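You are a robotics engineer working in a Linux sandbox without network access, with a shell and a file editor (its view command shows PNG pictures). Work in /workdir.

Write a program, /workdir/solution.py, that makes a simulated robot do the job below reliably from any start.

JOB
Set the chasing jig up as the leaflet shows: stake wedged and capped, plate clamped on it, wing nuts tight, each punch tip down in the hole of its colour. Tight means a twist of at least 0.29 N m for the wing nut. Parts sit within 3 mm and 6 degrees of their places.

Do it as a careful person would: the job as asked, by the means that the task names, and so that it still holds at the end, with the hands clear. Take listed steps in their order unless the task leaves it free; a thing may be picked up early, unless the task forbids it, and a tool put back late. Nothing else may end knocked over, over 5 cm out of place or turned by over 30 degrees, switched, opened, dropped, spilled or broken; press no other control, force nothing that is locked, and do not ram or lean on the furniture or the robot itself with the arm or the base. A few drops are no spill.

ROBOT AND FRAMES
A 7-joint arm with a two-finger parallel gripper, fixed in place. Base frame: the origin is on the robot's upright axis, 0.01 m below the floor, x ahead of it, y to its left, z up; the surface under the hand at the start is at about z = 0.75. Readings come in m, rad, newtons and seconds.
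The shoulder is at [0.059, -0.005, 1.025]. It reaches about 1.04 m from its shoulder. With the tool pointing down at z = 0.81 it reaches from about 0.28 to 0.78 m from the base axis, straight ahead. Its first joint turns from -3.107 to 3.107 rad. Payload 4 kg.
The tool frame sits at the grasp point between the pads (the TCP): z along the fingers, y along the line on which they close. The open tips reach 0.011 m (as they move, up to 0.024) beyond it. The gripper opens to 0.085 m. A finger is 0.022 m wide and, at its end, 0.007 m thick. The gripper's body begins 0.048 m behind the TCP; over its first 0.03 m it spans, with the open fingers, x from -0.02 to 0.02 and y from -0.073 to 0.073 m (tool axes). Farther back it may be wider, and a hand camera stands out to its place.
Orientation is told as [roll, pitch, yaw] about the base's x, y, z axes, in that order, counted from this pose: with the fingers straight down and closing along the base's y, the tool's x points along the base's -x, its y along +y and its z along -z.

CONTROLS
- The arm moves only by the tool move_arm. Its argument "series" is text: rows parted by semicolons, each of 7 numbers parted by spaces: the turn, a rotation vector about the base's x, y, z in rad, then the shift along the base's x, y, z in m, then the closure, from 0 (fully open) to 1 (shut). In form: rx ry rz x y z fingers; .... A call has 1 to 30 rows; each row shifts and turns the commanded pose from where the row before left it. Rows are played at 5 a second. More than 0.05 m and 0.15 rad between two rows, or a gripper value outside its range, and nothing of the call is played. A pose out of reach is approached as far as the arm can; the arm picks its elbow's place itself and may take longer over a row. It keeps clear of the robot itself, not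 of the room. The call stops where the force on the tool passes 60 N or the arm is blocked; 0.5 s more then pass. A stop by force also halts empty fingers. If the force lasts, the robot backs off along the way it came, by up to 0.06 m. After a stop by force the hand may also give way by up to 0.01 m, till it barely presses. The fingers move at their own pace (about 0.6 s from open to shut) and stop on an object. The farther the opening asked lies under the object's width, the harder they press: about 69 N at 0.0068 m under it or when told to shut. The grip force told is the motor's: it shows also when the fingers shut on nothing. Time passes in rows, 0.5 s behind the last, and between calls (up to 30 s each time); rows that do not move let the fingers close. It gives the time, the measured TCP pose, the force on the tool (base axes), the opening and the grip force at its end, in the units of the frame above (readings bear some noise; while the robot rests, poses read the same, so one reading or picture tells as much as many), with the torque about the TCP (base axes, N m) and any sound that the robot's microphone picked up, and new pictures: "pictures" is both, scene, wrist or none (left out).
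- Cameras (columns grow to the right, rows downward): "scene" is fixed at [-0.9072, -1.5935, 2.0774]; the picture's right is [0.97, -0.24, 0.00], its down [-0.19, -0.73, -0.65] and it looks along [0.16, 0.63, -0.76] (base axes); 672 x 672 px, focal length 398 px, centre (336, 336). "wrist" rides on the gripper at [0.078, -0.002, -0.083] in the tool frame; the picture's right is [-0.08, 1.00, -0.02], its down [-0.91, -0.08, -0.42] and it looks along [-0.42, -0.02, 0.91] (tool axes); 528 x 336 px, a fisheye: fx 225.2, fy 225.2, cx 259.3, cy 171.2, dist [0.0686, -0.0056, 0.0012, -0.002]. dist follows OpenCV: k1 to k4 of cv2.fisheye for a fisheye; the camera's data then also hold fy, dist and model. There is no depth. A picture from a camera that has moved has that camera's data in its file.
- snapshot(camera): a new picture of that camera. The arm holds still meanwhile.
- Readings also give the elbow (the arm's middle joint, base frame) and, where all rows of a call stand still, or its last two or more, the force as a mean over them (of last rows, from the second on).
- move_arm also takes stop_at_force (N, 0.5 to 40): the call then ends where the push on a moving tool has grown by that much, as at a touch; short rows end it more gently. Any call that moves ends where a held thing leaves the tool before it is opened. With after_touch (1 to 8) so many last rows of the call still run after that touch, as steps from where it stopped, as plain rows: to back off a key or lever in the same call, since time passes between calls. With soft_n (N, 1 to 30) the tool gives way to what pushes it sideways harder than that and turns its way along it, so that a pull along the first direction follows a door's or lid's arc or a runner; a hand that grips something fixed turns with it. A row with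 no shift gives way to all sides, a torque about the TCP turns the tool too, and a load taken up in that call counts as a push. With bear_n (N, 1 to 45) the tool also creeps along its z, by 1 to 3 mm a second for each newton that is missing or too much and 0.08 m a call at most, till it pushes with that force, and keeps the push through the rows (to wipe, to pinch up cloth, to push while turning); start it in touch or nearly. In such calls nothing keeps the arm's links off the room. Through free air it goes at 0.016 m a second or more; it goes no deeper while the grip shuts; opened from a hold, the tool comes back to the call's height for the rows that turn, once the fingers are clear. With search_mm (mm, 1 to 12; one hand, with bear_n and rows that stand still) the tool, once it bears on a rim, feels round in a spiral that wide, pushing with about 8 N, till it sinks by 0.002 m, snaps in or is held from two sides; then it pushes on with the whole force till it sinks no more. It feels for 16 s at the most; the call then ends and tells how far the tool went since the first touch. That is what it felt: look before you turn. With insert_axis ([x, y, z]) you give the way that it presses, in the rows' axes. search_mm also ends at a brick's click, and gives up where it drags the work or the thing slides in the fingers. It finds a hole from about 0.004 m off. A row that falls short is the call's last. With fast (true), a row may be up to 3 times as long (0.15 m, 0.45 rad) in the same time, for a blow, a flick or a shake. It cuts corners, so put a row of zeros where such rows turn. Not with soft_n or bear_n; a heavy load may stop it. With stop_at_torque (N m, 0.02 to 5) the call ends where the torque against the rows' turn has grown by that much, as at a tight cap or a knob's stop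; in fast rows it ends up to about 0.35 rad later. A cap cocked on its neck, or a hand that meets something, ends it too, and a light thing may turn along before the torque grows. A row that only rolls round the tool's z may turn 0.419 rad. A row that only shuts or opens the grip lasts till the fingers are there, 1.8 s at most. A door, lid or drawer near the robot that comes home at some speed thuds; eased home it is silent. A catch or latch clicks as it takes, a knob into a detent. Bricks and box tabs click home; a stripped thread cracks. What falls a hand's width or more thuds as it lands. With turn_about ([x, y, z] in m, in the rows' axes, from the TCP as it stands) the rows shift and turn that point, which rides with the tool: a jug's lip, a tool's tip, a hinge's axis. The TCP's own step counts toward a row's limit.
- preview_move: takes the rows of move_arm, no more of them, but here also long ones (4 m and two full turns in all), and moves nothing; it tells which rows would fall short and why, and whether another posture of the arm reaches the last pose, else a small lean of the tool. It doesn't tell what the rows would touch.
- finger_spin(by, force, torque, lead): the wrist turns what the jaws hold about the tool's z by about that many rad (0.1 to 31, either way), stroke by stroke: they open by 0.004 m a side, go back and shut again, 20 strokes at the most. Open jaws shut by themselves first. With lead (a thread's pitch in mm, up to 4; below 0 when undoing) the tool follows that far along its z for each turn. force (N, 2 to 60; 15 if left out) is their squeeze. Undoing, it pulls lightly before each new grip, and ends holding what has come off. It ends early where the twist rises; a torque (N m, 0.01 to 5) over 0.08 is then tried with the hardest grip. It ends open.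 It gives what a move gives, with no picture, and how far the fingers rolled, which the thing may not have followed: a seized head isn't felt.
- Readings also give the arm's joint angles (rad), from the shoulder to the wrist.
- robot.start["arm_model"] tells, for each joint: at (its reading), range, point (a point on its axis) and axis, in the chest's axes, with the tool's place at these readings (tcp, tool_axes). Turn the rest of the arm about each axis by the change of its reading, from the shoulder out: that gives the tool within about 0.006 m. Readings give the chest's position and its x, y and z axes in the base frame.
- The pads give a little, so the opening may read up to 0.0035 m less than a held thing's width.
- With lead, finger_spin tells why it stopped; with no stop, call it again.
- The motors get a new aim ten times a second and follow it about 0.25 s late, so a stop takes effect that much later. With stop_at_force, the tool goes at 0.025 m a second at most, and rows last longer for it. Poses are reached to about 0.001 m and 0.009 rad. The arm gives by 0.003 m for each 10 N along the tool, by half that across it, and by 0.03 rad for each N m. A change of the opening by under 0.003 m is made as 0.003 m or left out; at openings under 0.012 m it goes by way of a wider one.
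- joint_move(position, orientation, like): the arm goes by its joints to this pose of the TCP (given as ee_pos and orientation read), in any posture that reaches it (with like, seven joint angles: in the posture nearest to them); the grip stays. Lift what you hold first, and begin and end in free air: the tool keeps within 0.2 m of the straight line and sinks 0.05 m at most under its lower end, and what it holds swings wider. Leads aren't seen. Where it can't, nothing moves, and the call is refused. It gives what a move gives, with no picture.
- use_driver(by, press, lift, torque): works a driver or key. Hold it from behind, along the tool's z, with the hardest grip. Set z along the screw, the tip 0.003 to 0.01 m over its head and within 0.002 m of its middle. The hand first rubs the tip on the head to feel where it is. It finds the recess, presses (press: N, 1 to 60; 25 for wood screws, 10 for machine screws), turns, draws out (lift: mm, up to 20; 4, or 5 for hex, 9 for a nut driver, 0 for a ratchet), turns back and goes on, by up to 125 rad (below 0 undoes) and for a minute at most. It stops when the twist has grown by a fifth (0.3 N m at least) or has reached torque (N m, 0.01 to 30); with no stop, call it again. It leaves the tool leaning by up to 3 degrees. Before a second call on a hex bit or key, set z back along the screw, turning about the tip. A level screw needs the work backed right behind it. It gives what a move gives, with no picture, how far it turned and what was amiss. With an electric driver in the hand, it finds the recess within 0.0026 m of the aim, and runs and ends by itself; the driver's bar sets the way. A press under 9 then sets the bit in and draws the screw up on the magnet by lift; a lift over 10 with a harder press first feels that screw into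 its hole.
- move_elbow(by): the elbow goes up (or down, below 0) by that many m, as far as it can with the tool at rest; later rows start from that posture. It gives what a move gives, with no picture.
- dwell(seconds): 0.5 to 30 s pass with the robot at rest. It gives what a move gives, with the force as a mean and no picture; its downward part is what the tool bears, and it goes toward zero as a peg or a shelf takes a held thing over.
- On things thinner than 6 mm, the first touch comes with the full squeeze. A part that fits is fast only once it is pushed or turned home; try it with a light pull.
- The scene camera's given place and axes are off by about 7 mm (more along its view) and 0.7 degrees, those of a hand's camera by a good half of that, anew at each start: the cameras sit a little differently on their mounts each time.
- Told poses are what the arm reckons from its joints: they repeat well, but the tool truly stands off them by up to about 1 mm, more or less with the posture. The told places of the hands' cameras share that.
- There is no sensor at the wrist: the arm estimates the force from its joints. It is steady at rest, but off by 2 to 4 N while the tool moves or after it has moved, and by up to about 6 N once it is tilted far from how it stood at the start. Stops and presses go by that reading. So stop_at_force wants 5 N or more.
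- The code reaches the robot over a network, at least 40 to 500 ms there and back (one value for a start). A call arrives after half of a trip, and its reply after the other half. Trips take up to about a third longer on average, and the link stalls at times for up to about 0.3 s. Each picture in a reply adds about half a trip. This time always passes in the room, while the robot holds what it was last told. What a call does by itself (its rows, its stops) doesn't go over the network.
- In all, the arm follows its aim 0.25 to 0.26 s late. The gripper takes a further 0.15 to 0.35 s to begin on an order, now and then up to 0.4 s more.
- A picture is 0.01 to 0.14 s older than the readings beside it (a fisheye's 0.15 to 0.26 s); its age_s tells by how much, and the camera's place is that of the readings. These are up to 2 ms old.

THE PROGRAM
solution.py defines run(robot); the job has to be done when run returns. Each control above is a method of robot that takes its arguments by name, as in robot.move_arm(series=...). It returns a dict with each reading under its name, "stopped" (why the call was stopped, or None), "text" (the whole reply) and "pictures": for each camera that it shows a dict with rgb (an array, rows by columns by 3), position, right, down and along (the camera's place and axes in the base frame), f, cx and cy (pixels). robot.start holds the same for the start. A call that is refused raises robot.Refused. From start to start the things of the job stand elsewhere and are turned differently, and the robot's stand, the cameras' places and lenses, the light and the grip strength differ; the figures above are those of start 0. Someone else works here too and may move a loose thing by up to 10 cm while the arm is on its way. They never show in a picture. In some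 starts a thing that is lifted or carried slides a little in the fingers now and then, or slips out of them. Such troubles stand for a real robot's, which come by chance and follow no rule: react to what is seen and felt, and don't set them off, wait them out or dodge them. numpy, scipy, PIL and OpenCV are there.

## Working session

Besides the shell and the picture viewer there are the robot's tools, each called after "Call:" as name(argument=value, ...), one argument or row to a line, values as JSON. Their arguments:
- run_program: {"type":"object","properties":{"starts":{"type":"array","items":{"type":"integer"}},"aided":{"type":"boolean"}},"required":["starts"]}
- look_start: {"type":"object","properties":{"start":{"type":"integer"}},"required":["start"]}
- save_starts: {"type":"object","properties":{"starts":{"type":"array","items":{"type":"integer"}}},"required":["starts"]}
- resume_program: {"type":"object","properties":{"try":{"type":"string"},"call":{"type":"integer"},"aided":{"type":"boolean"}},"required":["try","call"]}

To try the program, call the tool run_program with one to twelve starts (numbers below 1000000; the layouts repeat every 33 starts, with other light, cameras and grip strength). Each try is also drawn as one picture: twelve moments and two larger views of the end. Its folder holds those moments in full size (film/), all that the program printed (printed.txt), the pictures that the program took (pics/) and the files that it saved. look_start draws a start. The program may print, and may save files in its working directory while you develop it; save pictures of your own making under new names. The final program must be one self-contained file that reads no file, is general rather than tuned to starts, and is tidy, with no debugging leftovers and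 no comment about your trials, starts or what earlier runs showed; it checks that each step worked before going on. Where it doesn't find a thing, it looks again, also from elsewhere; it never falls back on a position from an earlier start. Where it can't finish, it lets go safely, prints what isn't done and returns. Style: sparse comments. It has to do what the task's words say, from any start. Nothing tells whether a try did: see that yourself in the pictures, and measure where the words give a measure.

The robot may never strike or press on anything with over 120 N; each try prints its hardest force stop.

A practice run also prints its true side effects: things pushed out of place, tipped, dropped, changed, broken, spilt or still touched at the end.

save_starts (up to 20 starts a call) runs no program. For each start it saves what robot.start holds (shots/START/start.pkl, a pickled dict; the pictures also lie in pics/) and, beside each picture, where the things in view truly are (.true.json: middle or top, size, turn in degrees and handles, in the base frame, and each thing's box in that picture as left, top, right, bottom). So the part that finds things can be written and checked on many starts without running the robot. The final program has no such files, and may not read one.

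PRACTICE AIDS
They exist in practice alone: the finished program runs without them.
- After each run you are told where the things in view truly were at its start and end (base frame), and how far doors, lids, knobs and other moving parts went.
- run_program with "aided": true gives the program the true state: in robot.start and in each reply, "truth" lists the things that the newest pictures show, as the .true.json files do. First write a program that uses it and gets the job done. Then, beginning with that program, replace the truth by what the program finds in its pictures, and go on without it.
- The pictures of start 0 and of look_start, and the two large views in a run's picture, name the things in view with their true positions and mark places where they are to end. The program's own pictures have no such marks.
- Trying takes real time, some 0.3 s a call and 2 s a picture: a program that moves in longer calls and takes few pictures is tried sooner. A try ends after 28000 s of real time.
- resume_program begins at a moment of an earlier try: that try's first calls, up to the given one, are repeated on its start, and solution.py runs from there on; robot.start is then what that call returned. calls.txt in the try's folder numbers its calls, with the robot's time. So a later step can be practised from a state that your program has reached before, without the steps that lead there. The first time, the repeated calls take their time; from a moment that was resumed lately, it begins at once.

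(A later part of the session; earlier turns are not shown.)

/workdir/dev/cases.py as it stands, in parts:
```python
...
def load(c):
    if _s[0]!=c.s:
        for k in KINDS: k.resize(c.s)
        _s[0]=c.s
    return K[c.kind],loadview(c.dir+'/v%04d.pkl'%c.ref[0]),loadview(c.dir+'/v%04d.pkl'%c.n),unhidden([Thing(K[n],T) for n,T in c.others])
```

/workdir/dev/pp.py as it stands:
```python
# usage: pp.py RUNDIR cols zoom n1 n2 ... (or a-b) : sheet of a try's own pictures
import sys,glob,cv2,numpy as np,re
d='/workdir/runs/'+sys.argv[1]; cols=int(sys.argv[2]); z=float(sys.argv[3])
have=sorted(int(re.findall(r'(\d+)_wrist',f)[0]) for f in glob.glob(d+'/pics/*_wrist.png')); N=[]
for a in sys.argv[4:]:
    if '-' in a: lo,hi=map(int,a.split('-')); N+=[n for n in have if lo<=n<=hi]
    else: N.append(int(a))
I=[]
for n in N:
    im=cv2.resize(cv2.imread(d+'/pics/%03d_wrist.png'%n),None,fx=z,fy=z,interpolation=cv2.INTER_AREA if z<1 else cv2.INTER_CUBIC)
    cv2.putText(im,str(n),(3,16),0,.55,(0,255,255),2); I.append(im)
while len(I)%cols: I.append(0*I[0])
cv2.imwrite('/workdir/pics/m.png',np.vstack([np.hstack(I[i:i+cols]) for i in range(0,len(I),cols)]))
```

Call:
run_program(
  starts=[3086,3091],
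  aided=true,
)

```text
start 3086: the program ran to its end; ended at 316 s after 110 calls; force stops 0; side effects: none; picture: runs/081_start3086/film.png
truly, at the start (base frame, m): round steel stake middle [0.151, 0.777, 0.78], turned -31.0 degrees; pale wedge middle [-0.046, 0.715, 0.75], turned -95.0 degrees; leather cap middle [0.041, 0.798, 0.749], turned -140.0 degrees; fish scale plate middle [0.096, 0.569, 0.749], turned -16.0 degrees; clamp dog middle [0.739, 0.196, 0.745], turned 3.0 degrees; clamp dog middle [0.167, 0.396, 0.745], turned -21.0 degrees; clamp dog middle [0.429, 0.239, 0.745], turned -101.0 degrees; red banded punch middle [0.513, 0.332, 0.797], turned 168.0 degrees; yellow banded punch middle [0.638, 0.275, 0.797], turned 126.0 degrees; green banded punch middle [0.555, 0.313, 0.797], turned -59.0 degrees; blue banded punch middle [0.596, 0.294, 0.797], turned -61.0 degrees; wing nut middle [0.62, 0.452, 0.748], turned -161.0 degrees; wing nut middle [0.375, 0.253, 0.748], turned -151.0 degrees; stake keeper middle [0.212, 0.674, 0.76], turned -37.0 degrees
truly, at the end (base frame, m): round steel stake middle [0.311, 0.467, 0.814], turned -37.0 degrees; pale wedge middle [0.299, 0.451, 0.798], turned -37.0 degrees; leather cap middle [0.041, 0.798, 0.749], turned -140.0 degrees; fish scale plate middle [0.096, 0.569, 0.749], turned -16.0 degrees; clamp dog middle [0.739, 0.196, 0.745], turned 3.0 degrees; clamp dog middle [0.167, 0.396, 0.745], turned -21.0 degrees; clamp dog middle [0.429, 0.239, 0.745], turned -101.0 degrees; red banded punch middle [0.513, 0.332, 0.797], turned 168.0 degrees; yellow banded punch middle [0.638, 0.275, 0.797], turned 126.0 degrees; green banded punch middle [0.555, 0.313, 0.797],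 turned -59.0 degrees; blue banded punch middle [0.596, 0.294, 0.797], turned -61.0 degrees; wing nut middle [0.62, 0.452, 0.748], turned -161.0 degrees; wing nut middle [0.375, 0.253, 0.748], turned -151.0 degrees; punch stand middle [0.576, 0.304, 0.766], turned -25.0 degrees; leaflet middle [0.535, 0.751, 0.876], turned -39.0 degrees; stake keeper middle [0.212, 0.674, 0.76], turned -37.0 degrees
The chasing jig is set up.

start 3091: the program ran to its end; ended at 427 s after 181 calls; force stops 0; side effects: none; picture: runs/081_start3091/film.png
truly, at the start (base frame, m): round steel stake middle [0.358, 0.829, 0.766], turned -144.0 degrees; pale wedge middle [0.278, 0.737, 0.74], turned 102.0 degrees; leather cap middle [0.492, 0.593, 0.738], turned 95.0 degrees; fish scale plate middle [0.143, 0.596, 0.739], turned -19.0 degrees; clamp dog middle [0.303, 0.285, 0.735], turned 166.0 degrees; clamp dog middle [0.46, 0.13, 0.735], turned -81.0 degrees; red banded punch middle [0.746, 0.199, 0.782], turned -72.0 degrees; yellow banded punch middle [0.68, 0.249, 0.782], turned 91.0 degrees; green banded punch middle [0.713, 0.224, 0.782], turned -1.0 degrees; blue banded punch middle [0.646, 0.273, 0.782], turned 45.0 degrees; wing nut middle [0.59, 0.158, 0.737], turned 127.0 degrees; wing nut middle [0.728, 0.087, 0.737], turned -118.0 degrees; wing nut middle [0.615, 0.461, 0.737], turned -87.0 degrees
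truly, at the end (base frame, m): round steel stake middle [0.358, 0.829, 0.766], turned -144.0 degrees; pale wedge middle [0.278, 0.737, 0.74], turned 102.0 degrees; leather cap middle [0.492, 0.593, 0.738], turned 95.0 degrees; fish scale plate middle [0.143, 0.596, 0.739], turned -19.0 degrees; clamp dog middle [0.303, 0.285, 0.735], turned 166.0 degrees; clamp dog middle [0.68, 0.358, 0.735], turned -31.0 degrees; clamp dog middle [0.46, 0.13, 0.735], turned -81.0 degrees; red banded punch middle [0.746, 0.199, 0.782], turned -72.0 degrees; yellow banded punch middle [0.68, 0.249, 0.782], turned 91.0 degrees; green banded punch middle [0.713, 0.224, 0.782], turned -1.0 degrees; blue banded punch middle [0.646, 0.273, 0.782], turned 45.0 degrees; wing nut middle [0.59, 0.158, 0.737], turned 127.0 degrees; wing nut middle [0.615, 0.461, 0.737], turned -87.0 degrees; stake keeper middle [0.337, 0.613, 0.749], turned -36.0 degrees; punch stand middle [0.696, 0.236, 0.754], turned -37.0 degrees; leaflet middle [0.66, 0.675, 0.865], turned -57.0 degrees
Stopped because the views of the jig do not agree. Not done: find the jig, find the parts, set the stake, feed the wedge, drive the wedge.
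```

```bash
cd /workdir && tail -25 runs/081_start3086/log.txt | cut -c1-220; tail -26 runs/081_start3086/trace.txt | cut -c1-330; sed -n 78,112p runs/080_start3086/calls.txt | tr '\n' ';'; echo; sed -n 78,112p runs/081_start3086/calls.txt | tr '\n' ';'; echo; head -12 runs/081_start3091/log.txt | cut -c1-220; grep -n "log(" src/j_job.py | cut -c1-200
```

```text
[46] plan stake 1.71
[51] hover stake 1.32 [-0.  -1.1 -0. ] | err [-1.6  0.2 -0.8] yaw 5.7 tilt 0 
[53] gripped stake -0.0 68.9 lean 30
[54] ref [-0.5 -0.1 -0.3] | err [-1.6  0.1 -0.7] yaw 0.3 tilt 0 
[61] reseat stake 1.81 1.84 [ 0.4 -0.  -1.8] [ 0.  -0.1 -0. ] | err [-1.1 -0.4 -0.6] yaw 0.2 tilt 0  gap 0.0
[61] jig shift [-0.3  0.3 -0. ] 1.0
[63] pressed 0.3 [-0.4 -0.4  0.3] [-2.5 -2.1  0.4]
[66] confirm stake 0.79 [-0.3  0.1 -0. ] | err [-1.2 -0.2 -0.5] yaw 0.0 tilt 0 
[66] ===== 3 feed the wedge t 202.1 cpu 80
[71] sighted wedge 0.04 1.21 rest 0/0 0 | err [-1.6  0.3  0.3] yaw -0.3 tilt 0 
[73]   alike [('rest 0/0', np.float64(1.23)), ('rest 90/90', np.float64(1.02)), ('rest 0/0', np.float64(0.97))]
[73]   slant rest 0/0 | err [-1.5  0.9  0.4] yaw -0.1 tilt 0 
[73] plan wedge 3.35
[78] hover wedge 1.18 [-0.4 -0.5  0. ] | err [-2.   0.5  0.4] yaw -0.4 tilt 0 
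[80] gripped wedge 0.1 68.5 lean 10
[81] ref [ 0.4  0.3 -0.1] | err [-1.5  0.4  0.8] yaw -0.2 tilt 0 
[90] reseat wedge 1.71 1.68 [-0.   0.1 -0.2] [-0.  -0.7  0. ] | err [-0.4  0.2  0.3] yaw -0.3 tilt 0  gap 0.1
[90] jig shift [-0.5 -0.2 -0. ] 0.47
[93] pressed -1.5 [1.1 1.  0.1] [1.8 1.  0.5]
[95] ===== 4 drive the wedge t 281.0 cpu 82
[101] pushed wedge -1.2 [-0.3 -0.9  0.4] lean 10
[105] confirm wedge 0.82 [-1.   0.8 -0. ] | err [-0.5 -0.4 -0.6] yaw 0.0 tilt 2 
[106] ===== end t 307.6
[110] END stake | err [-0.2 -0.2 -0.5] yaw 0.0 tilt 0 
[110] END wedge | err [-0.5 -0.4 -0.6] yaw 0.0 tilt 2 
85 joint_move {'position': [0.03640841331292005, 0.6129834823159745, 0.9635000000001118], 'orientation': [-0.009018749548115323, -0.12494531389800012, -2.9652201773723705], 'like': [1.4937031008088992, 0.8164223966545725, -0.13367960112147198, 0.8954639018270478, -0.027713969541249765, 1.4453845633400437, -1.4066556421469878]} -
86 joint_move {'position': [0.12319228363733155, 0.530978447427427, 0.9634999999995881], 'orientation': [0.00696774708369019, -0.10777445960809806, -2.7102118053278677], 'like': [1.4031777257368943, 0.6462792780594475, 3.107708365706436e-17, 1.2140711214071014, -0.08715540530553725, 1.3487512468261298, -0.9493434123875815]} -> e
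87 joint_move {'position': [0.183922167429793, 0.43914026224488173, 0.9634999999990166], 'orientation': [0.019329967497334177, -0.12720105231155854, -2.4615812211408086], 'like': [1.259599506171158, 0.5032907892429269, 4.862777539193831e-17, 1.4702171000203275, -0.055563723034039135, 1.2856427557136116, -0.5595846480309744]} -> 
88 joint_move {'position': [0.21807336224386087, 0.34378711505830273, 0.9635000000000001], 'orientation': [3.078188206506738e-05, -0.17097894239150824, -2.2148261957464026], 'like': [1.1139462483421732, 0.3721299480380972, 6.187674465576172e-17, 1.6908079376817193, -0.0333736647746478, 1.2468773580128931, -0.1738863925265572]} -
89 move_arm {'n': 7, 'd': [0.0, 0.0, -143.9], 'g': 0.4} -> ee_pos=[0.2181, 0.3438, 0.8191] orientation=[0.002, -0.171, -2.22] ft_force=[1.1, 1.2, 0.7] torque=[-0.08, 0.22, 0.1] finger_gap=0.0125 grip_force=68.7 joint angles=[1.084, 0.6, -0.04, 1.881, -0.01, 0.829, -0.188] joints allow=[3.84, -4.363]
90 move_arm {'pictures': 'wrist', 'n': 1, 'd': [0.0, 0.0, 0.0], 'g': 0.4} -> ee_pos=[0.2182, 0.3438, 0.8194] orientation=[0.002, -0.171, -2.22] ft_force=[1.0, 1.0, 0.7] mean force=[0.88, 0.99, 0.66] torque=[-0.05, 0.23, 0.09] finger_gap=0.0125 grip_force=68.9 joint angles=[1.084, 0.6, -0.04, 1.88, -0.01, 0.829, -0.188] joints al
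91 move_arm {'n': 2, 'd': [6.1, 8.5, -0.4], 'g': 0.4} -> ee_pos=[0.224, 0.3523, 0.8183] orientation=[0.003, -0.173, -2.22] ft_force=[0.3, 0.2, 0.3] torque=[-0.11, 0.04, 0.05] finger_gap=0.0125 grip_force=68.8 joint angles=[1.082, 0.618, -0.038, 1.845, -0.01, 0.848, -0.187] joints allow=[3.84, -4.363]
92 move_arm {'n': 1, 'd': [1.0, 1.0, 1.0], 'g': 0.4} -> ee_pos=[0.2247, 0.3536, 0.82] orientation=[0.002, -0.171, -2.211] ft_force=[0.3, 0.6, 0.4] torque=[-0.07, 0.01, -0.11] finger_gap=0.0125 grip_force=68.9 joint angles=[1.082, 0.618, -0.04, 1.84, -0.007, 0.853, -0.182] joints allow=[4.014, -4.363]
93 move_arm {'stop_at_force': 8, 'n': 26, 'd': [45.4, 60.2, -2.7], 'g': 0.4} -> ee_pos=[0.2702, 0.413, 0.8167] orientation=[0.003, -0.171, -2.206] ft_force=[1.8, 1.0, 0.5] torque=[-0.26, 0.08, -0.14] finger_gap=0.0125 grip_force=69.1 joint angles=[1.073, 0.744, -0.014, 1.573, -0.016, 0.995, -0.14] joints allow=[3.84, -4.014]
94 move_arm {'n': 1, 'd': [0.0, 0.0, 0.0], 'g': 23.5} -> ee_pos=[0.2694, 0.4133, 0.8178] orientation=[0.003, -0.171, -2.206] ft_force=[1.3, 1.6, 0.9] mean force=[1.97, 1.18, 0.04] torque=[-0.14, 0.08, -0.08] finger_gap=0.0232 grip_force=0.0 joint angles=[1.075, 0.742, -0.014, 1.571, -0.016, 0.998, -0.141] joints allow=[3.84, -4.
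95 move_arm {'n': 3, 'd': [0.0, 0.0, 40.0], 'g': 23.5} -> ee_pos=[0.2694, 0.4133, 0.8573] orientation=[0.003, -0.171, -2.206] ft_force=[0.5, 0.0, -0.1] torque=[0.11, 0.07, -0.21] finger_gap=0.0232 grip_force=0.1 joint angles=[1.073, 0.681, -0.017, 1.536, -0.012, 1.094, -0.145] joints allow=[3.84, -4.014]
96 move_arm {'n': 1, 'd': [0.0, 0.0, 0.0], 'g': 0.0} -> ee_pos=[0.2694, 0.4133, 0.857] orientation=[0.003, -0.173, -2.206] ft_force=[0.5, 0.0, 0.2] mean force=[0.43, -0.09, 0.2] torque=[0.1, 0.05, -0.2] finger_gap=0.0 grip_force=53.5 joint angles=[1.073, 0.682, -0.017, 1.536, -0.012, 1.094, -0.145] joints allow=[3.84, -4.014]
97 move_arm {'n': 1, 'd': [0.0, 0.0, 22.0], 'g': 0.0} -> ee_pos=[0.269, 0.4127, 0.8792] orientation=[0.003, -0.171, -2.206] ft_force=[0.1, 1.6, 0.3] torque=[-0.19, 0.16, -0.14] finger_gap=0.0 grip_force=54.3 joint angles=[1.072, 0.649, -0.019, 1.515, -0.012, 1.147, -0.148] joints allow=[3.84, -4.189]
98 joint_move {'position': [0.2348453747877954, 0.366050683907798, 0.8787004773149611], 'orientation': [0.0, -0.17453292519943275, 0.9250792156450603], 'like': [0.6067396348566119, 0.4367022510156142, -0.7295878614011799, 2.067361158363596, 0.5880883612177803, 0.6522690302554275, 2.3454547944812516]} -> ee_pos=[0.2352, 0.366, 0.
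99 move_arm {'n': 3, 'd': [0.0, 0.0, -60.0], 'g': 0.0} -> ee_pos=[0.2344, 0.3659, 0.8188] orientation=[0.003, -0.171, 0.927] ft_force=[0.4, -0.3, 0.2] torque=[0.01, 0.17, -0.05] finger_gap=0.0 grip_force=53.9 joint angles=[0.721, 0.572, -0.586, 2.117, 0.805, 0.492, 2.154] joints allow=[6.283, -1.222]
100 move_arm {'n': 1, 'd': [1.0, 1.0, 0.0], 'g': 0.0} -> ee_pos=[0.2356, 0.367, 0.8192] orientation=[-0.005, -0.182, 0.927] ft_force=[0.2, 0.4, 0.9] torque=[-0.2, -0.06, -0.13] finger_gap=0.0 grip_force=53.9 joint angles=[0.738, 0.567, -0.571, 2.121, 0.819, 0.489, 2.135] joints allow=[6.283, -1.222]
101 move_arm {'stop_at_force': 9, 'n': 19, 'd': [22.2, 29.5, 0.0], 'g': 0.0} -> stopped=stopped in row 17: the force on the tool changed by as much as was asked; the commanded pose now lies on the row's line, as far along as the tool got ee_pos=[0.2518, 0.3873, 0.818] orientation=[-0.007, -0.173, 0.929] ft_force=[-0.3, -0.9, 0.4
102 move_arm {'n': 1, 'd': [-9.0, -12.0, 0.0], 'g': 0.0} -> ee_pos=[0.2428, 0.3764, 0.8187] orientation=[-0.007, -0.183, 0.928] ft_force=[1.6, 0.5, 0.0] torque=[-0.03, 0.49, -0.09] finger_gap=0.0 grip_force=54.1 joint angles=[0.731, 0.586, -0.579, 2.086, 0.82, 0.508, 2.147] joints allow=[6.283, -1.222]
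103 move_arm {'n': 3, 'd': [0.0, 0.0, 40.0], 'g': 0.0} -> ee_pos=[0.2427, 0.376, 0.8591] orientation=[-0.007, -0.183, 0.928] ft_force=[0.3, 0.6, 1.1] torque=[-0.13, 0.03, -0.14] finger_gap=0.0 grip_force=54.0 joint angles=[0.641, 0.52, -0.7, 2.042, 0.703, 0.625, 2.258] joints allow=[5.585, -1.222]
104 move_arm {'n': 1, 'd': [0.0, 0.0, 0.0], 'g': 60.0} -> ee_pos=[0.2425, 0.376, 0.8586] orientation=[-0.007, -0.182, 0.928] ft_force=[0.2, 0.7, 1.1] mean force=[0.16, 0.66, 1.22] torque=[-0.13, 0.03, -0.15] finger_gap=0.0601 grip_force=0.1 joint angles=[0.641, 0.522, -0.698, 2.042, 0.705, 0.625, 2.258] joints allow=[5.585, -1.2
105 move_arm {'pictures': 'wrist', 'n': 1, 'd': [0.0, 0.0, 0.0], 'g': 60.0} -> ee_pos=[0.2425, 0.376, 0.8586] orientation=[-0.007, -0.182, 0.928] ft_force=[0.2, 0.5, 1.2] mean force=[0.2, 0.65, 1.19] torque=[-0.1, 0.02, -0.16] finger_gap=0.0601 grip_force=0.0 joint angles=[0.641, 0.522, -0.698, 2.042, 0.705, 0.625, 2.258] joints
106 move_arm {'n': 4, 'd': [0.0, 0.0, 162.0], 'g': 60.0} -> ee_pos=[0.243, 0.3753, 1.0206] orientation=[-0.007, -0.181, 0.927] ft_force=[1.3, 0.0, 0.6] torque=[-0.09, 0.23, -0.11] finger_gap=0.0601 grip_force=0.1 joint angles=[0.387, 0.297, -0.976, 1.754, 0.368, 1.075, 2.594] joints allow=[5.934, -1.222]
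107 move_arm {'n': 1, 'd': [0.0, 0.0, 0.0], 'g': 85.0} -> ee_pos=[0.2428, 0.3758, 1.0205] orientation=[-0.007, -0.182, 0.929] ft_force=[1.2, 0.0, 0.8] mean force=[1.2, -0.09, 0.73] torque=[-0.14, 0.16, -0.03] finger_gap=0.0853 grip_force=0.0 joint angles=[0.391, 0.298, -0.974, 1.752, 0.368, 1.075, 2.592] joints allow=[5.934, -1.
108 joint_move {'position': [0.33421645316387333, 0.41001534168282067, 1.0242080826159001], 'orientation': [0.12570217725420818, 0.166338190747509, 0.22827450604647426], 'like': [0.5746693604938391, 0.5323096078008547, -0.48700000000000015, 1.2904942831121944, 0.0342427937434866, 1.4010123424186158, 2.3467794608108]} -> ee_pos=[
109 joint_move {'position': [0.3977780156808392, 0.4442318347463937, 1.0294531207960091], 'orientation': [-2.7755575615628914e-17, 0.34906585039886595, -0.26179938779914935], 'like': [0.7583387209876783, 0.7666192156017093, -3.566097792702774e-16, 0.8289885662243888, -0.29951441251302685, 1.727024684837232, 2.1015589216216]} -> 
110 move_arm {'pictures': 'wrist', 'n': 1, 'd': [0.0, 0.0, 0.0], 'g': 85.0} -> ee_pos=[0.3971, 0.4442, 1.0295] orientation=[0.0, 0.349, -0.264] ft_force=[0.9, -0.4, 0.5] mean force=[0.81, -0.48, 0.48] torque=[-0.02, 0.09, 0.1] finger_gap=0.0853 grip_force=0.1 joint angles=[0.766, 0.763, 0.024, 0.834, -0.314, 1.728, 2.11] joints 
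78 234.8 s joint_move;79 236.2 s move_arm;80 237.3 s move_arm;81 240.4 s move_arm;82 241.8 s move_arm;83 243.4 s move_arm;84 244.6 s move_arm;85 246.5 s move_arm;86 253.6 s move_arm;87 254.8 s move_arm;88 257.3 s joint_move;89 259.8 s joint_move;90 262.1 s joint_move;91 264.4 s joint_move;92 267.0 s move_arm;93 268.2 s move_arm;94 269.9 s move_arm;95 271.1 s move_arm;96 277.4 s move_arm;97 279.1 s move_arm;98 280.7 s move_arm;99 282.4 s move_arm;100 283.6 s move_arm;101 291.9 s joint_move;102 293.7 s move_arm;103 294.9 s move_arm;104 300.1 s move_arm;105 301.3 s move_arm;106 303.1 s move_arm;107 304.8 s move_arm;108 306.8 s move_arm;109 308.0 s move_arm;110 309.3 s joint_move;111 310.7 s move_arm;112 311.9 s move_arm;
78 239.1 s move_arm;79 242.2 s move_arm;80 243.7 s move_arm;81 244.9 s move_arm;82 246.9 s move_arm;83 254.0 s move_arm;84 255.2 s move_arm;85 257.6 s joint_move;86 260.1 s joint_move;87 262.4 s joint_move;88 264.7 s joint_move;89 267.1 s move_arm;90 268.4 s move_arm;91 270.2 s move_arm;92 271.5 s move_arm;93 277.7 s move_arm;94 279.4 s move_arm;95 281.0 s move_arm;96 282.6 s move_arm;97 283.8 s move_arm;98 292.1 s joint_move;99 293.8 s move_arm;100 294.9 s move_arm;101 299.6 s move_arm;102 300.9 s move_arm;103 302.5 s move_arm;104 304.3 s move_arm;105 305.5 s move_arm;106 307.6 s move_arm;107 309.2 s move_arm;108 311.7 s joint_move;109 314.3 s joint_move;110 315.6 s move_arm;
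[0] ===== 0 find the jig t 0.0 cpu 0
[19] TROUBLE the views of the jig do not agree
[37] TROUBLE the views of the jig do not agree
[55] TROUBLE the views of the jig do not agree
[73] TROUBLE the views of the jig do not agree
[91] TROUBLE the views of the jig do not agree
[109] TROUBLE the views of the jig do not agree
[127] TROUBLE the views of the jig do not agree
[145] TROUBLE the views of the jig do not agree
[163] TROUBLE the views of the jig do not agree
[181] TROUBLE the views of the jig do not agree
[181] Traceback (most recent call last):
43:            log('confirm', thing.kind.name, round(score, 2), ((seen.T - goal)[:3, 3] / MM).round(1), terr(Thing(thing.kind, goal)))  #D
77:        log('pushed', thing.kind.name, round(left / MM, 1), arm.force, 'lean', round(lean(T) / DEG))  #D
110:        log('plate', terr(Thing(PLATE, self.arm.tool @ self.held.hold)), self.arm.gap, self.arm.tool[:3, 2])  #D
113:        log('plate down', round(left / MM, 1), self.arm.force)  #D
128:            log('plate at', round(score, 2), (off / MM).round(1), terr(seen))  #D
148:        log('on stud', round(score, 2), ((T - seat)[:3, 3] / MM).round(1), terr(Thing(NUT, T)))  #D
183:            log('stroke', round(stroke, 1), free, round(arm.torque - np.mean(idle), 2), round(arm.gap / MM, 1), arm.joints[[0, 6]])  #D
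192:        log('twists', np.round(twists, 2))  #D
196:        log('borne', round(borne, 2))  #D
239:                log('TROUBLE', error)  #D
267:        log(traceback.format_exc(-2))  #D
```

```bash
cd /workdir && grep -h "pushed wedge" runs/0[5-8]*/log.txt | awk '{print $4}' | sort -n | uniq -c | tr '\n' ' '; echo; grep -h "confirm wedge" runs/0[5-8]*/log.txt | tail -30 | cut -c1-120; cat > solution.py <<'E'
def run(robot):
    print(robot.start['text'][:900])
    r=robot.snapshot(camera='wrist')
    print([t for t in r['truth'] if 'wedge' in t['name'] or 'steel' in t['name']])
E
```

```text
      1 -13.4       1 -13.2       1 -12.5       1 -12.2       1 -12.1       1 -11.8       1 -11.4       1 -11.1       1 -10.6       2 -2.0       2 -1.8       1 -1.7       1 -1.6       3 -1.5       5 -1.4       3 -1.3       8 -1.2      13 -1.1      11 -1.0       9 -0.9       8 -0.8       9 -0.7       5 -0.6       5 -0.5       2 -0.4       1 -0.3       1 -0.2       1 0.0       1 0.6       1 0.7 
[101] confirm wedge 0.77 [ 0.2 -0.2  0. ] 
[132] confirm wedge 0.84 [ 0.3 -0.7 -0. ] 
[108] confirm wedge 0.87 [1.  0.5 0. ] 
[102] confirm wedge 0.8 [0.6 0.7 0. ] 
[127] confirm wedge 0.84 [ 0.6 -0.1 -0. ] 
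[99] confirm wedge 0.8 [ 1.1  0.9 -0. ] 
[102] confirm wedge 0.83 [ 0.5  0.  -0. ] 
[106] confirm wedge 0.44 [ 0.6 -0.9 -0. ] 
[108] confirm wedge 0.83 [1.  0.1 0. ] 
[102] confirm wedge 0.8 [ 1.1  0.2 -0. ] 
[103] confirm wedge 0.44 [-0.6 -0.1 -0. ] 
[106] confirm wedge 0.73 [ 0.7  0.3 -0. ] 
[158] confirm wedge 0.8 [-0.1  0.1 -0. ] 
[107] confirm wedge 0.86 [1.2 0.5 0. ] 
[108] confirm wedge 0.84 [ 0.3  0.1 -0. ] 
[108] confirm wedge 0.87 [ 0.5 -0.1  0. ] 
[152] confirm wedge 0.83 [-0.4  1.   0. ] | err [-0.6 -1.1  0.5] yaw -0.2 tilt 1 
[214] confirm wedge 0.85 [ 0.6 -1.   0. ] | err [-1.   0.4 -0.5] yaw 0.3 tilt 2 
[313] confirm wedge 0.52 [-1.4 -1.2  0. ] | err [-0.3 -0.4  4.4] yaw -0.4 tilt 177 
[164] confirm wedge 0.78 [-1.3 -0.2 -0. ] | err [-0.8 -0.7 -1.3] yaw -0.3 tilt 3 
[222] confirm wedge 0.77 [-1.   0.3  0. ] | err [-0.5 -1.3  4.7] yaw -0.2 tilt 177 
[297] confirm wedge 0.48 [-1.6  0.3  0. ] | err [-0.9 -0.6  4.7] yaw -0.2 tilt 177 
[193] confirm wedge 0.84 [1.2 0.3 0. ] | err [-1.4 -0.4 -0.6] yaw 0.4 tilt 2 
[227] confirm wedge 0.82 [-0.3  0.5  0. ] | err [-0.4 -1.  -0.9] yaw -0.6 tilt 1 
[174] confirm wedge 0.82 [0.7 0.5 0. ] | err [-1.2 -0.4 -1. ] yaw 0.4 tilt 2 
[139] confirm wedge 0.82 [ 1.   0.8 -0. ] | err [-1.2 -1.   0. ] yaw 0.6 tilt 1 
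[338] confirm wedge 0.8 [ 0.5  0.1 -0. ] | err [-0.1 -0.5 -0.8] yaw -0.5 tilt 1 
[235] confirm wedge 0.82 [1.5 0.5 0. ] | err [-0.9 -0.7 -0.5] yaw -0.2 tilt 0 
[284] confirm wedge 0.84 [ 0.2 -0.2  0. ] | err [-1.  -0.2 -0.9] yaw -0.3 tilt 1 
[105] confirm wedge 0.82 [-1.   0.8 -0. ] | err [-0.5 -0.4 -0.6] yaw 0.0 tilt 2 
```

Call:
resume_program(
  try="080_start3086",
  call=104,
  aided=true,
)

```text
start 3086: the program ran to its end; ended at 301 s after 1 calls; force stops 0; side effects: cb wedge is still touched; picture: runs/082_start3086/film.png
truly, at the start (base frame, m): round steel stake middle [0.151, 0.777, 0.78], turned -31.0 degrees; pale wedge middle [-0.046, 0.715, 0.75], turned -95.0 degrees; leather cap middle [0.041, 0.798, 0.749], turned -140.0 degrees; fish scale plate middle [0.096, 0.569, 0.749], turned -16.0 degrees; clamp dog middle [0.739, 0.196, 0.745], turned 3.0 degrees; clamp dog middle [0.167, 0.396, 0.745], turned -21.0 degrees; clamp dog middle [0.429, 0.239, 0.745], turned -101.0 degrees; red banded punch middle [0.513, 0.332, 0.797], turned 168.0 degrees; yellow banded punch middle [0.638, 0.275, 0.797], turned 126.0 degrees; green banded punch middle [0.555, 0.313, 0.797], turned -59.0 degrees; blue banded punch middle [0.596, 0.294, 0.797], turned -61.0 degrees; wing nut middle [0.62, 0.452, 0.748], turned -161.0 degrees; wing nut middle [0.375, 0.253, 0.748], turned -151.0 degrees; stake keeper middle [0.212, 0.674, 0.76], turned -37.0 degrees
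truly, at the end (base frame, m): round steel stake middle [0.311, 0.467, 0.814], turned -37.0 degrees; leather cap middle [0.041, 0.798, 0.749], turned -140.0 degrees; fish scale plate middle [0.096, 0.569, 0.749], turned -16.0 degrees; clamp dog middle [0.739, 0.196, 0.745], turned 3.0 degrees; clamp dog middle [0.167, 0.396, 0.745], turned -21.0 degrees; clamp dog middle [0.429, 0.239, 0.745], turned -101.0 degrees; red banded punch middle [0.513, 0.332, 0.797], turned 168.0 degrees; yellow banded punch middle [0.638, 0.275, 0.797], turned 126.0 degrees; green banded punch middle [0.555, 0.313, 0.797], turned -59.0 degrees; blue banded punch middle [0.596, 0.294, 0.797], turned -61.0 degrees; wing nut middle [0.496, 0.212, 0.748], turned 143.0 degrees; wing nut middle [0.375, 0.253, 0.748], turned -151.0 degrees; stake keeper middle [0.212, 0.674, 0.76], turned -37.0 degrees; punch stand middle [0.576, 0.304, 0.766], turned -25.0 degrees; leaflet middle [0.535, 0.751, 0.876], turned -39.0 degrees
time: 300.1
ee_pos: [0.2553, 0.3912, 0.8176]
orientation: [0.0, -0.171, 0.929]
ft_force: [-0.1, -2.0, -0.1]
torque: [-0.07, 0.02, -0.07]
finger_gap: 0.0
grip_force: 58.7
joint angles: [0.712, 0.625, -0.593, 2.016, 0.78, 0.55, 2.22]
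elbow: [0.249, 0.154, 1.3678]
joints allow a turn about the tool's z of: [6.283, -1.222]
chest position: [0.0001, -0.0, 1.0248]
chest axes: [[1.0, 0.0, 0.0], [0.0, 1.0, 0.0], [0.0, 0.0, 1.0]]
stopped in row 19: the force on the tool changed by as much as was asked; the commanded pose now lies on the row's line, as far along as the tool got
[{'name': 'round steel stake', 'centre': [0.311, 0.467, 0.814], 'size': [0.052, 0.052, 0.08], 'yaw': -37.0, 'tilt': 0, 'foot_top_z': [0.774, 0.854]}, {'name': 'pale wedge', 'centre': [0.303, 0.455, 0.798], 'size': [0.013, 0.13, 0.022], 'yaw': -36.0, 'tilt': 3, 'foot_top_z': [0.784, 0.812]}]
```

View /workdir/start0/pics/000_wrist.png

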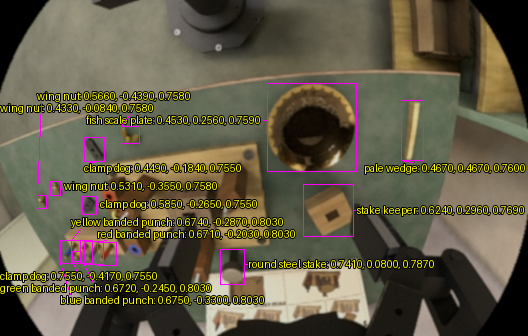

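```bash
cd /workdir && ls start0/pics shots/0/pics; python3 -c "
import json
d=json.load(open('shots/0/pics/000_scene.true.json')); print(d.keys()); print({k:v for k,v in d.items() if k!='things'}); print(d['things'][:2])"; grep -l "pushed wedge -1[0-9]" runs/0[5-8]*/log.txt; grep -h "pushed wedge" runs/0[0-4]*/log.txt | awk '{print $4}' | sort -n | uniq -c | tr '\n' ' '; grep -l "tilt 177" runs/07*/log.txt | xargs grep -H "confirm wedge.*tilt 177"
```

```text
shots/0/pics:
000_scene.json
000_scene.png
000_scene.true.json
000_wrist.json
000_wrist.png
000_wrist.true.json

start0/pics:
000_scene.json
000_scene.png
000_wrist.json
000_wrist.png
dict_keys(['time_s', 'things'])
{'time_s': 0.0}
[{'name': 'round steel stake', 'centre': [0.741, 0.08, 0.787], 'size': [0.048, 0.048, 0.074], 'yaw': -8.0, 'tilt': 0, 'foot_top_z': [0.75, 0.824], 'box': [542, 213, 551, 227]}, {'name': 'pale wedge', 'centre': [0.467, 0.467, 0.76], 'size': [0.012, 0.12, 0.02], 'yaw': -87.0, 'tilt': 0, 'foot_top_z': [0.75, 0.77]}]
runs/059_start3008/log.txt
runs/079_start3082/log.txt
      1 -1.9       1 -1.6       2 -1.5       4 -1.4       5 -1.3       4 -1.2       3 -1.1       3 -1.0       2 -0.9       2 -0.8       2 -0.7       1 -0.6       1 -0.5       1 -0.3       2 -0.2       1 1.2 runs/078_start3070/log.txt:[313] confirm wedge 0.52 [-1.4 -1.2  0. ] | err [-0.3 -0.4  4.4] yaw -0.4 tilt 177 
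runs/078_start3072/log.txt:[222] confirm wedge 0.77 [-1.   0.3  0. ] | err [-0.5 -1.3  4.7] yaw -0.2 tilt 177 
runs/078_start3074/log.txt:[297] confirm wedge 0.48 [-1.6  0.3  0. ] | err [-0.9 -0.6  4.7] yaw -0.2 tilt 177 
```

```bash
cd /workdir && ls pics | head -80 | tr '\n' ' '; cat > solution.py <<'E'
import numpy as np
def run(robot):
    r=robot.start; yaw=r['orientation'][2]; way=np.array([np.cos(yaw),np.sin(yaw),0])
    if way@np.array(r['ee_pos'])<0: way=-way
    p0=np.array(r['ee_pos'])
    def go(d):
        v=way*d
        r=robot.move_arm(series=f"0 0 0 {v[0]:.5f} {v[1]:.5f} 0 1; 0 0 0 0 0 0 1; 0 0 0 0 0 0 1; 0 0 0 0 0 0 1",pictures='wrist')
        T={t['name']:t for t in r['truth']}
        w,s=T.get('pale wedge'),T.get('round steel stake')
        print(round((np.array(r['ee_pos'])-p0)@way*1000,1),'F',round(np.array(r['ft_force'])@way,1),r['ft_force'][2],'w',w and s and round((np.array(w['centre'])-s['centre'])@way*1000,1),w and (w['tilt'],w['centre'][2]),s and s['centre'][2],r['stopped'] or '',r.get('sound',''),[l for l in r['text'].split('\n') if 'sound' in l or 'heard' in l or 'click' in l])
        return -np.array(r['ft_force'])@way
    go(0.008); go(0.008)
    for i in range(20):
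        if go(0.002)>40: break
    for i in range(4): go(-0.005)
E
```

```text
h_0.png h_11.png h_13.png h_16.png h_18.png h_19.png h_2.png h_21.png h_24.png h_26.png h_27.png h_6.png h_7.png h_8.png m.png m1.png m13_13.png m14_8.png m2.png 
```

Call:
resume_program(
  try="080_start3086",
  call=103,
  aided=true,
)

```text
start 3086: the program ran to its end; ended at 349 s after 26 calls; force stops 0; side effects: the hand isn't clear of cb wedge; picture: runs/083_start3086/film.png
truly, at the start (base frame, m): round steel stake middle [0.151, 0.777, 0.78], turned -31.0 degrees; pale wedge middle [-0.046, 0.715, 0.75], turned -95.0 degrees; leather cap middle [0.041, 0.798, 0.749], turned -140.0 degrees; fish scale plate middle [0.096, 0.569, 0.749], turned -16.0 degrees; clamp dog middle [0.739, 0.196, 0.745], turned 3.0 degrees; clamp dog middle [0.167, 0.396, 0.745], turned -21.0 degrees; clamp dog middle [0.429, 0.239, 0.745], turned -101.0 degrees; red banded punch middle [0.513, 0.332, 0.797], turned 168.0 degrees; yellow banded punch middle [0.638, 0.275, 0.797], turned 126.0 degrees; green banded punch middle [0.555, 0.313, 0.797], turned -59.0 degrees; blue banded punch middle [0.596, 0.294, 0.797], turned -61.0 degrees; wing nut middle [0.62, 0.452, 0.748], turned -161.0 degrees; wing nut middle [0.375, 0.253, 0.748], turned -151.0 degrees; stake keeper middle [0.212, 0.674, 0.76], turned -37.0 degrees
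truly, at the end (base frame, m): round steel stake middle [0.311, 0.467, 0.814], turned -37.0 degrees; leather cap middle [0.041, 0.798, 0.749], turned -140.0 degrees; fish scale plate middle [0.096, 0.569, 0.749], turned -16.0 degrees; clamp dog middle [0.739, 0.196, 0.745], turned 3.0 degrees; clamp dog middle [0.167, 0.396, 0.745], turned -21.0 degrees; clamp dog middle [0.429, 0.239, 0.745], turned -101.0 degrees; red banded punch middle [0.513, 0.332, 0.797], turned 168.0 degrees; yellow banded punch middle [0.638, 0.275, 0.797], turned 126.0 degrees; green banded punch middle [0.555, 0.313, 0.797], turned -59.0 degrees; blue banded punch middle [0.596, 0.294, 0.797], turned -61.0 degrees; wing nut middle [0.496, 0.212, 0.748], turned 143.0 degrees; wing nut middle [0.375, 0.253, 0.748], turned -151.0 degrees; stake keeper middle [0.212, 0.674, 0.76], turned -37.0 degrees; punch stand middle [0.576, 0.304, 0.766], turned -25.0 degrees; leaflet middle [0.535, 0.751, 0.876], turned -39.0 degrees
7.5 F 0.6 0.8 w -35.8 (5, 0.798) 0.814   []
15.1 F 0.2 -0.1 w -29.4 (0, 0.797) 0.814   []
17.1 F 1.0 -0.2 w -28.0 (0, 0.797) 0.814   []
19.8 F 0.5 0.2 w -24.4 (0, 0.797) 0.814   []
21.8 F 0.3 0.0 w -23.0 (0, 0.797) 0.814   []
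23.9 F 0.5 0.4 w -20.8 (0, 0.797) 0.814   []
25.3 F 0.3 1.2 w -20.0 (0, 0.797) 0.814   []
26.9 F -2.0 1.2 w -18.6 (0, 0.797) 0.814   []
27.8 F -3.4 0.8 w -17.2 (0, 0.797) 0.814   []
29.0 F -5.4 1.0 w -17.2 (0, 0.797) 0.814   []
30.3 F -6.5 0.8 w -15.8 (1, 0.797) 0.814   []
31.9 F -7.3 0.8 w -13.6 (1, 0.797) 0.814   []
33.1 F -8.1 0.6 w -13.0 (2, 0.798) 0.814   []
34.4 F -9.5 0.8 w -12.2 (2, 0.798) 0.814   []
35.7 F -11.3 1.1 w -10.8 (2, 0.798) 0.814   []
36.8 F -13.0 1.1 w -9.4 (3, 0.798) 0.814   []
37.8 F -14.0 1.8 w -8.6 (2, 0.798) 0.814   []
38.7 F -16.7 3.0 w -7.2 (2, 0.798) 0.814   []
39.5 F -18.2 3.8 w -7.2 (2, 0.798) 0.814   []
40.6 F -19.7 4.2 w -5.8 (3, 0.798) 0.814   []
41.4 F -21.8 4.8 w -5.0 (3, 0.798) 0.814   []
42.2 F -23.6 5.4 w -4.4 (3, 0.798) 0.814   []
42.4 F -15.8 2.9 w -3.6 (3, 0.798) 0.814   []
42.2 F -7.2 1.1 w -3.6 (3, 0.798) 0.814   []
41.1 F 0.5 0.9 w -3.6 (3, 0.798) 0.814   []
35.4 F 0.3 0.8 w -3.6 (3, 0.798) 0.814   []
```

```bash
cd /workdir && ls runs | head -30 | tr '\n' ' '; ls dev | tr '\n' ' '; grep -il "leaflet" dev/*.py runs/00*/solution.py | head -20
```

```text
003_start5 004_start4 005_start4 006_start4 007_start4 008_start4 009_start4 010_start4 011_start4 012_start4 013_start0 013_start13 014_start11 014_start16 014_start18 014_start19 014_start2 014_start21 014_start24 014_start26 014_start27 014_start6 014_start7 014_start8 015_start13 015_start2 016_start4 017_start2 019_start0 020_start0 R0.pkl R1.pkl again.py base0.py bench_0.pkl bench_11.pkl bench_13.pkl bench_16.pkl bench_18.pkl bench_19.pkl bench_2.pkl bench_21.pkl bench_24.pkl bench_26.pkl bench_27.pkl bench_6.pkl bench_7.pkl bench_8.pkl cases.py d.sh drops.py e1.py e10.py e11.py e12.py e13.py e14.py e2.py e3.py e4.py e5.py e6.py e7.py e8.py e9.py easel.py ecommon.py ends.py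 exp.sh final.sh final_066.py final_080.py fitjig.py fitjig2.py fitjig3.py fitparts.py hooks.py hts.py inj.sh inject.py j4.pkl lands.py leaffit.py lg.sh lowc.py lowp.py mock.py mont.py monte.py monte2.py moved.py o.py o2.py ov.py param.py plantest.py pp.py rep.py res.sh show.py src_v0 src_v66 src_v78 src_v80 st.py stock.py sum.sh tab2.py tilts.py tq.py tr.sh tri.py util.py dev/easel.py
dev/final_066.py
dev/final_080.py
```

```bash
cd /workdir && cat dev/leaffit.py | head -40; cat dev/e2.py | head -40; ls runs/003_start5 runs/004_start4 | head -40; python3 dev/pp.py 080_start3091 1 2.5 9
```

```text
exec(open('/workdir/dev/util.py').read())
from scipy.optimize import least_squares
import types
ims=pickle.load(open('/tmp/ims2.pkl','rb')); JIG.step=2; WEDGE.step=1
for k in KINDS: k.resize(1)
P=np.array([(-38.9,38.9,82.4),(-38.9,-38.9,23.1),(-96.7,130.1,23.1),(-96.7,-184.1,23.1),(-69.4,-141.1,23.1)])
U={0:[(134,107),(219,179),(18,186),(359,234),(321,208)],1:[(120,81),(188,146),(20,150),(305,191),(272,170)],2:[(134,99),(196,157),(47,161),(300,196),(272,178)],3:[(139,106),(199,162),(54,166),(299,199),(271,182)],4:[(135,98),(203,159),(37,161),(319,198),(288,180)]}
E={1:np.array([659,111])/1.2+[0,33.3],2:np.array([643,144])/1.2+[0,33.3],3:np.array([637,152])/1.2+[0,33.3],4:np.array([380,94])*1.5}
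U={k:np.vstack([np.array(U[k])*1.5,E[k]]) for k in E}; P=np.vstack([P,(134.8,-184.1,23.1)])
old=pickle.load(open('/tmp/ims.pkl','rb')); ims+=[old[1],old[3]]
U[6]=np.array([(168,247),(279,342),(15,346),(462,414),(413,388),(567,248)]); U[7]=np.array([(218,237),(324,327),(68,335),(494,393),(450,368),(593,236)])
def proj(x,p):
    az,el=x[:2]; d=heading(az)*np.cos(el)-EZ*np.sin(el); r=heading(az-np.pi/2); dn=np.cross(d,r)
    q=np.c_[p@r,p@dn]; return (q@np.array([[x[2],x[5]+x[7]],[-x[5],x[2]+x[6]]])/(1+q@x[8:10]*1e-3+p@d*x[10]*1e-3)[:,None])+x[3:5]
out=[]
for i,u in U.items():
    x=least_squares(lambda x:np.r_[(proj(x,P)-u).ravel(),x[5:10]*10,(x[10]-.4)*30],[.3,.5,1.6,300,300,0,0,0,0,0,0]).x; w=np.array([-20.,44,0])
    v=types.SimpleNamespace(rgb=cv2.GaussianBlur(ims[i].astype(np.float32),(0,0),1.5),clear=cv2.erode((ims[i].max(2)>0).astype(np.float32),np.ones((15,15))))
    g=np.log(cv2.GaussianBlur(ims[i].astype(np.float32).mean(2),(0,0),1.4)+5)
    def WT(w): return pose([w[0],0,w[1]],rot(EY*w[2]))
    for reach in (7,7,6,6,5,4,4,3,3):
        eye=-(heading(x[0])*np.cos(x[1])-EZ*np.sin(x[1]))*50
        W=Thing(WEDGE,pose(WT(w)[:3,3]*MM,WT(w)[:3,:3])); oth=[Thing(JIG,np.eye(4)),W,Thing(PLATE,pose(EZ*.1125)),Thing(STAKE,pose(EZ*.032))]
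        ij,_=JIG.shape.visible(eye); ij=ij[(JIG.shape.points[ij,0]<.05)|(JIG.shape.points[ij,1]<-.1)]; ij=ij[unhidden(oth[1:])(JIG.shape.points[ij],eye)&(JIG.shape.points[ij,2]<.12)&((JIG.shape.face1*JIG.shape.face2).sum(1)[ij]<.9)]
        iw,_=WEDGE.shape.visible(eye); iw=iw[apply(W.T,WEDGE.shape.points[iw])[:,0]<-.041]
        def pts(w,e=0): return np.vstack([JIG.shape.points[ij]/MM+e*JIG.shape.tangents[ij],apply(WT(w),WEDGE.shape.points[iw]/MM+e*WEDGE.shape.tangents[iw])])
        uv=proj(x,pts(w)); al=unit(proj(x,pts(w,.1))-uv); nr=al[:,::-1]*[1,-1]
        o=np.arange(-reach,reach+.01,.1); f=lambda s:sum(sample(g,uv[:,None]+(o+s)[:,None]*nr[:,None]+k*al[:,None]) for k in (-2,-1,0,1,2))/5
        ridge=np.minimum(f(-6),f(6))-f(0); b=ridge.argmax(1); wt=np.clip(ridge.max(1)/.05,0,1)*(sample(v.clear,uv)>.99); fo=uv+o[b,None]*nr
        S=least_squares(lambda y:np.r_[((proj(y[:11],pts(y[11:]))-fo)*nr).sum(1)*wt,y[5:8]*10,y[8:10]*10,y[10]*3,y[13]*1e5],np.r_[x,w],loss='cauchy',f_scale=reach/3.5); x,w=S.x[:11],S.x[11:]
    print(i,x[:2]/DEG,x[2:],w,S.cost)
    im=cv2.resize(ims[i],None,fx=3,fy=3,interpolation=cv2.INTER_CUBIC)
    for p in proj(x,pts(w)): cv2.circle(im,tuple(np.round((p+.5)*3-.5).astype(int)),2,(0,255,255),-1)
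    c=(proj(x,np.array([[-50,0,50.]]))[0]*3).astype(int); out.append(cv2.resize(im[100:1100],None,fx=.4,fy=.4,interpolation=cv2.INTER_AREA))
sheet([out[0],out[4]],2)
def run(robot):
    a=Arm(Spy(robot))
    n=heading(92*DEG); c=np.array([0.579,-0.271,Z+0.0077])+n*0.006
    G=grasp(c+EZ*0.001,hand(-88*DEG,20*DEG),0.038,0.004)
    a.jaws(0.052); go(a,shifted(G,EZ*0.04)); a.look(); a.line(G,0.01); a.look(); a.jaws(0); log(a.gap)
    a.line(shifted(G,EZ*0.04)); a.look(); log('lifted',tr('nut',c))
    s=np.array([0.60,-0.40,Z+0.016])
    P=grasp(s,hand(-147*DEG,-70*DEG),0.038,0.004); log(posture(P))
    go(a,shifted(P,EZ*0.02),0.88); a.look(); log('turned',tr('nut',s))
    a.line(shifted(P,EZ*0.001),0.005); a.look(); log('down',tr('nut',s),a.force); a.jaws(0.052); a.line(shifted(P,EZ*0.04),0.01); a.look(); log('stood',tr('nut',s))
    c,yaw,_,_=tr('nut',s)[0]; yaw=yaw*DEG+np.pi/2; yaw=-147*DEG+wrap(yaw+147*DEG,np.pi)
    G=grasp([c[0],c[1],Z+0.015],hand(yaw),0.038,0.008)
    go(a,shifted(G,EZ*0.03),0.85); a.look(); a.line(G,0.01); a.jaws(0); log(a.gap); a.line(shifted(G,EZ*0.04)); a.look(); log('held',tr('nut',s),a.tool[:3,3])
    st=apply(JIG,heading(-120*DEG)*0.0953+EZ*0.1545); log('stud',st)
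    P=grasp(st+EZ*0.015,hand(-100*DEG),0.038,0.008)
    go(a,shifted(P,EZ*0.01),1.0); a.look(); log('over',tr('nut',st))
    a.line(shifted(P,-EZ*0.015),0.001,stop_at_force=6); a.look(); log('touch',tr('nut',st),a.tool[:3,3]-P[:3,3],a.force)
    for i in range(6):
        a.play(between(a.aim,turned(a.aim,-EZ*0.52,a.aim[:3,3])),bear_n=5); log('turn',tr('nut',st),a.tool[:3,3]-P[:3,3],a.force,a.reply['torque'],a.reply.get('sound'))
    a.look()
    a.line(shifted(a.aim,EZ*0.006),0.001); log('pull',tr('nut',st),a.tool[:3,3]-P[:3,3],a.force); a.look()
runs/003_start5:
calls.txt
film
film.png
pics
printed.txt
snap_001.pkl
snap_002.pkl
snap_003.pkl
snap_004.pkl
snap_005.pkl
snap_006.pkl
snap_007.pkl
snap_008.pkl
snap_009.pkl
snap_010.pkl
solution.py

runs/004_start4:
calls.txt
film
film.png
pics
printed.txt
snap_back0.pkl
snap_cap0.pkl
snap_cap1.pkl
snap_dog0.pkl
snap_dog1.pkl
snap_dog2.pkl
snap_front0.pkl
snap_front1.pkl
snap_jig0.pkl
snap_jig1.pkl
snap_jig2.pkl
snap_jig3.pkl
snap_jig4.pkl
snap_jig5.pkl
snap_nut0.pkl
snap_nut1.pkl
```

View /workdir/pics/m.png

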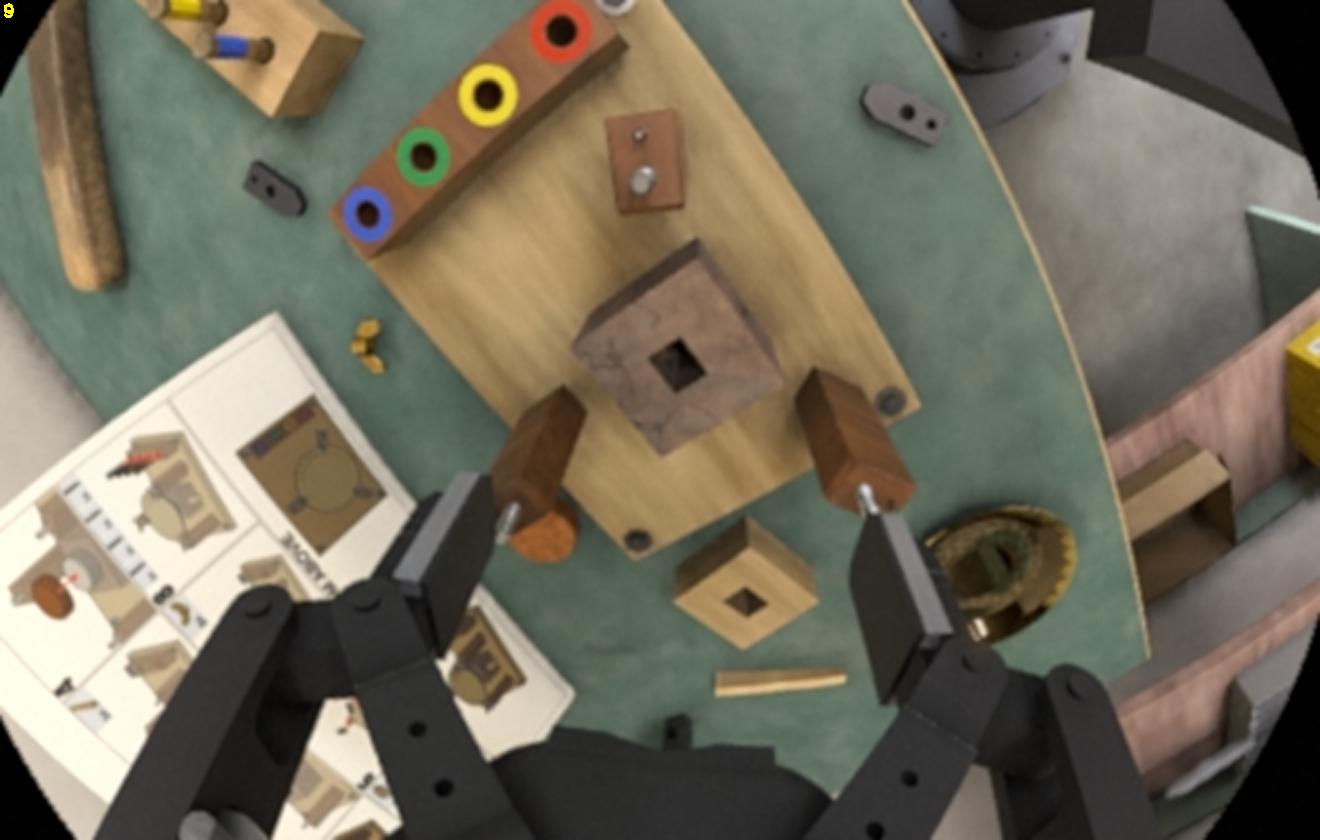

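```bash
cd /workdir && ls -la /tmp/ims*.pkl; python3 dev/leaffit.py
```

```text
-rw-r--r-- 1 agent agent 4320314 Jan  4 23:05 /tmp/ims.pkl
-rw-r--r-- 1 agent agent 6480410 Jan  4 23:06 /tmp/ims2.pkl
1 [18.8085 31.7288] [  1.399  250.0048 210.3847  -0.0426  -0.0064   0.0049   0.0536   0.196    0.2337] [-18.1142  42.6412  -0.    ] 602.3573383009207
2 [19.2646 31.6765] [  1.2558 266.2384 228.0931  -0.0304  -0.0365  -0.0094   0.0559   0.04     0.2601] [-17.3661  41.9924   0.    ] 595.5942665473118
3 [21.8779 33.0789] [  1.1801 273.5919 228.6488  -0.0218  -0.0636  -0.0569   0.1266   0.0402   0.735 ] [-13.3078  39.8012  -0.    ] 550.0886806526925
4 [18.4792 32.4054] [  1.4057 272.591  216.4871  -0.0364  -0.0498  -0.0014   0.0382   0.1267   0.2117] [-17.4927  42.6304   0.    ] 604.0820345267934
6 [17.6971 31.006 ] [  1.4838 242.0665 334.1445  -0.0145  -0.0186   0.0027  -0.0063   0.1821   0.1543] [-18.7276  42.5404   0.    ] 420.71915034060027
7 [17.3816 32.5323] [  1.4213 286.6168 317.1356   0.0029  -0.0405  -0.0416   0.0052   0.1821   0.0754] [-19.1409  43.5628   0.    ] 466.7680952203289
```

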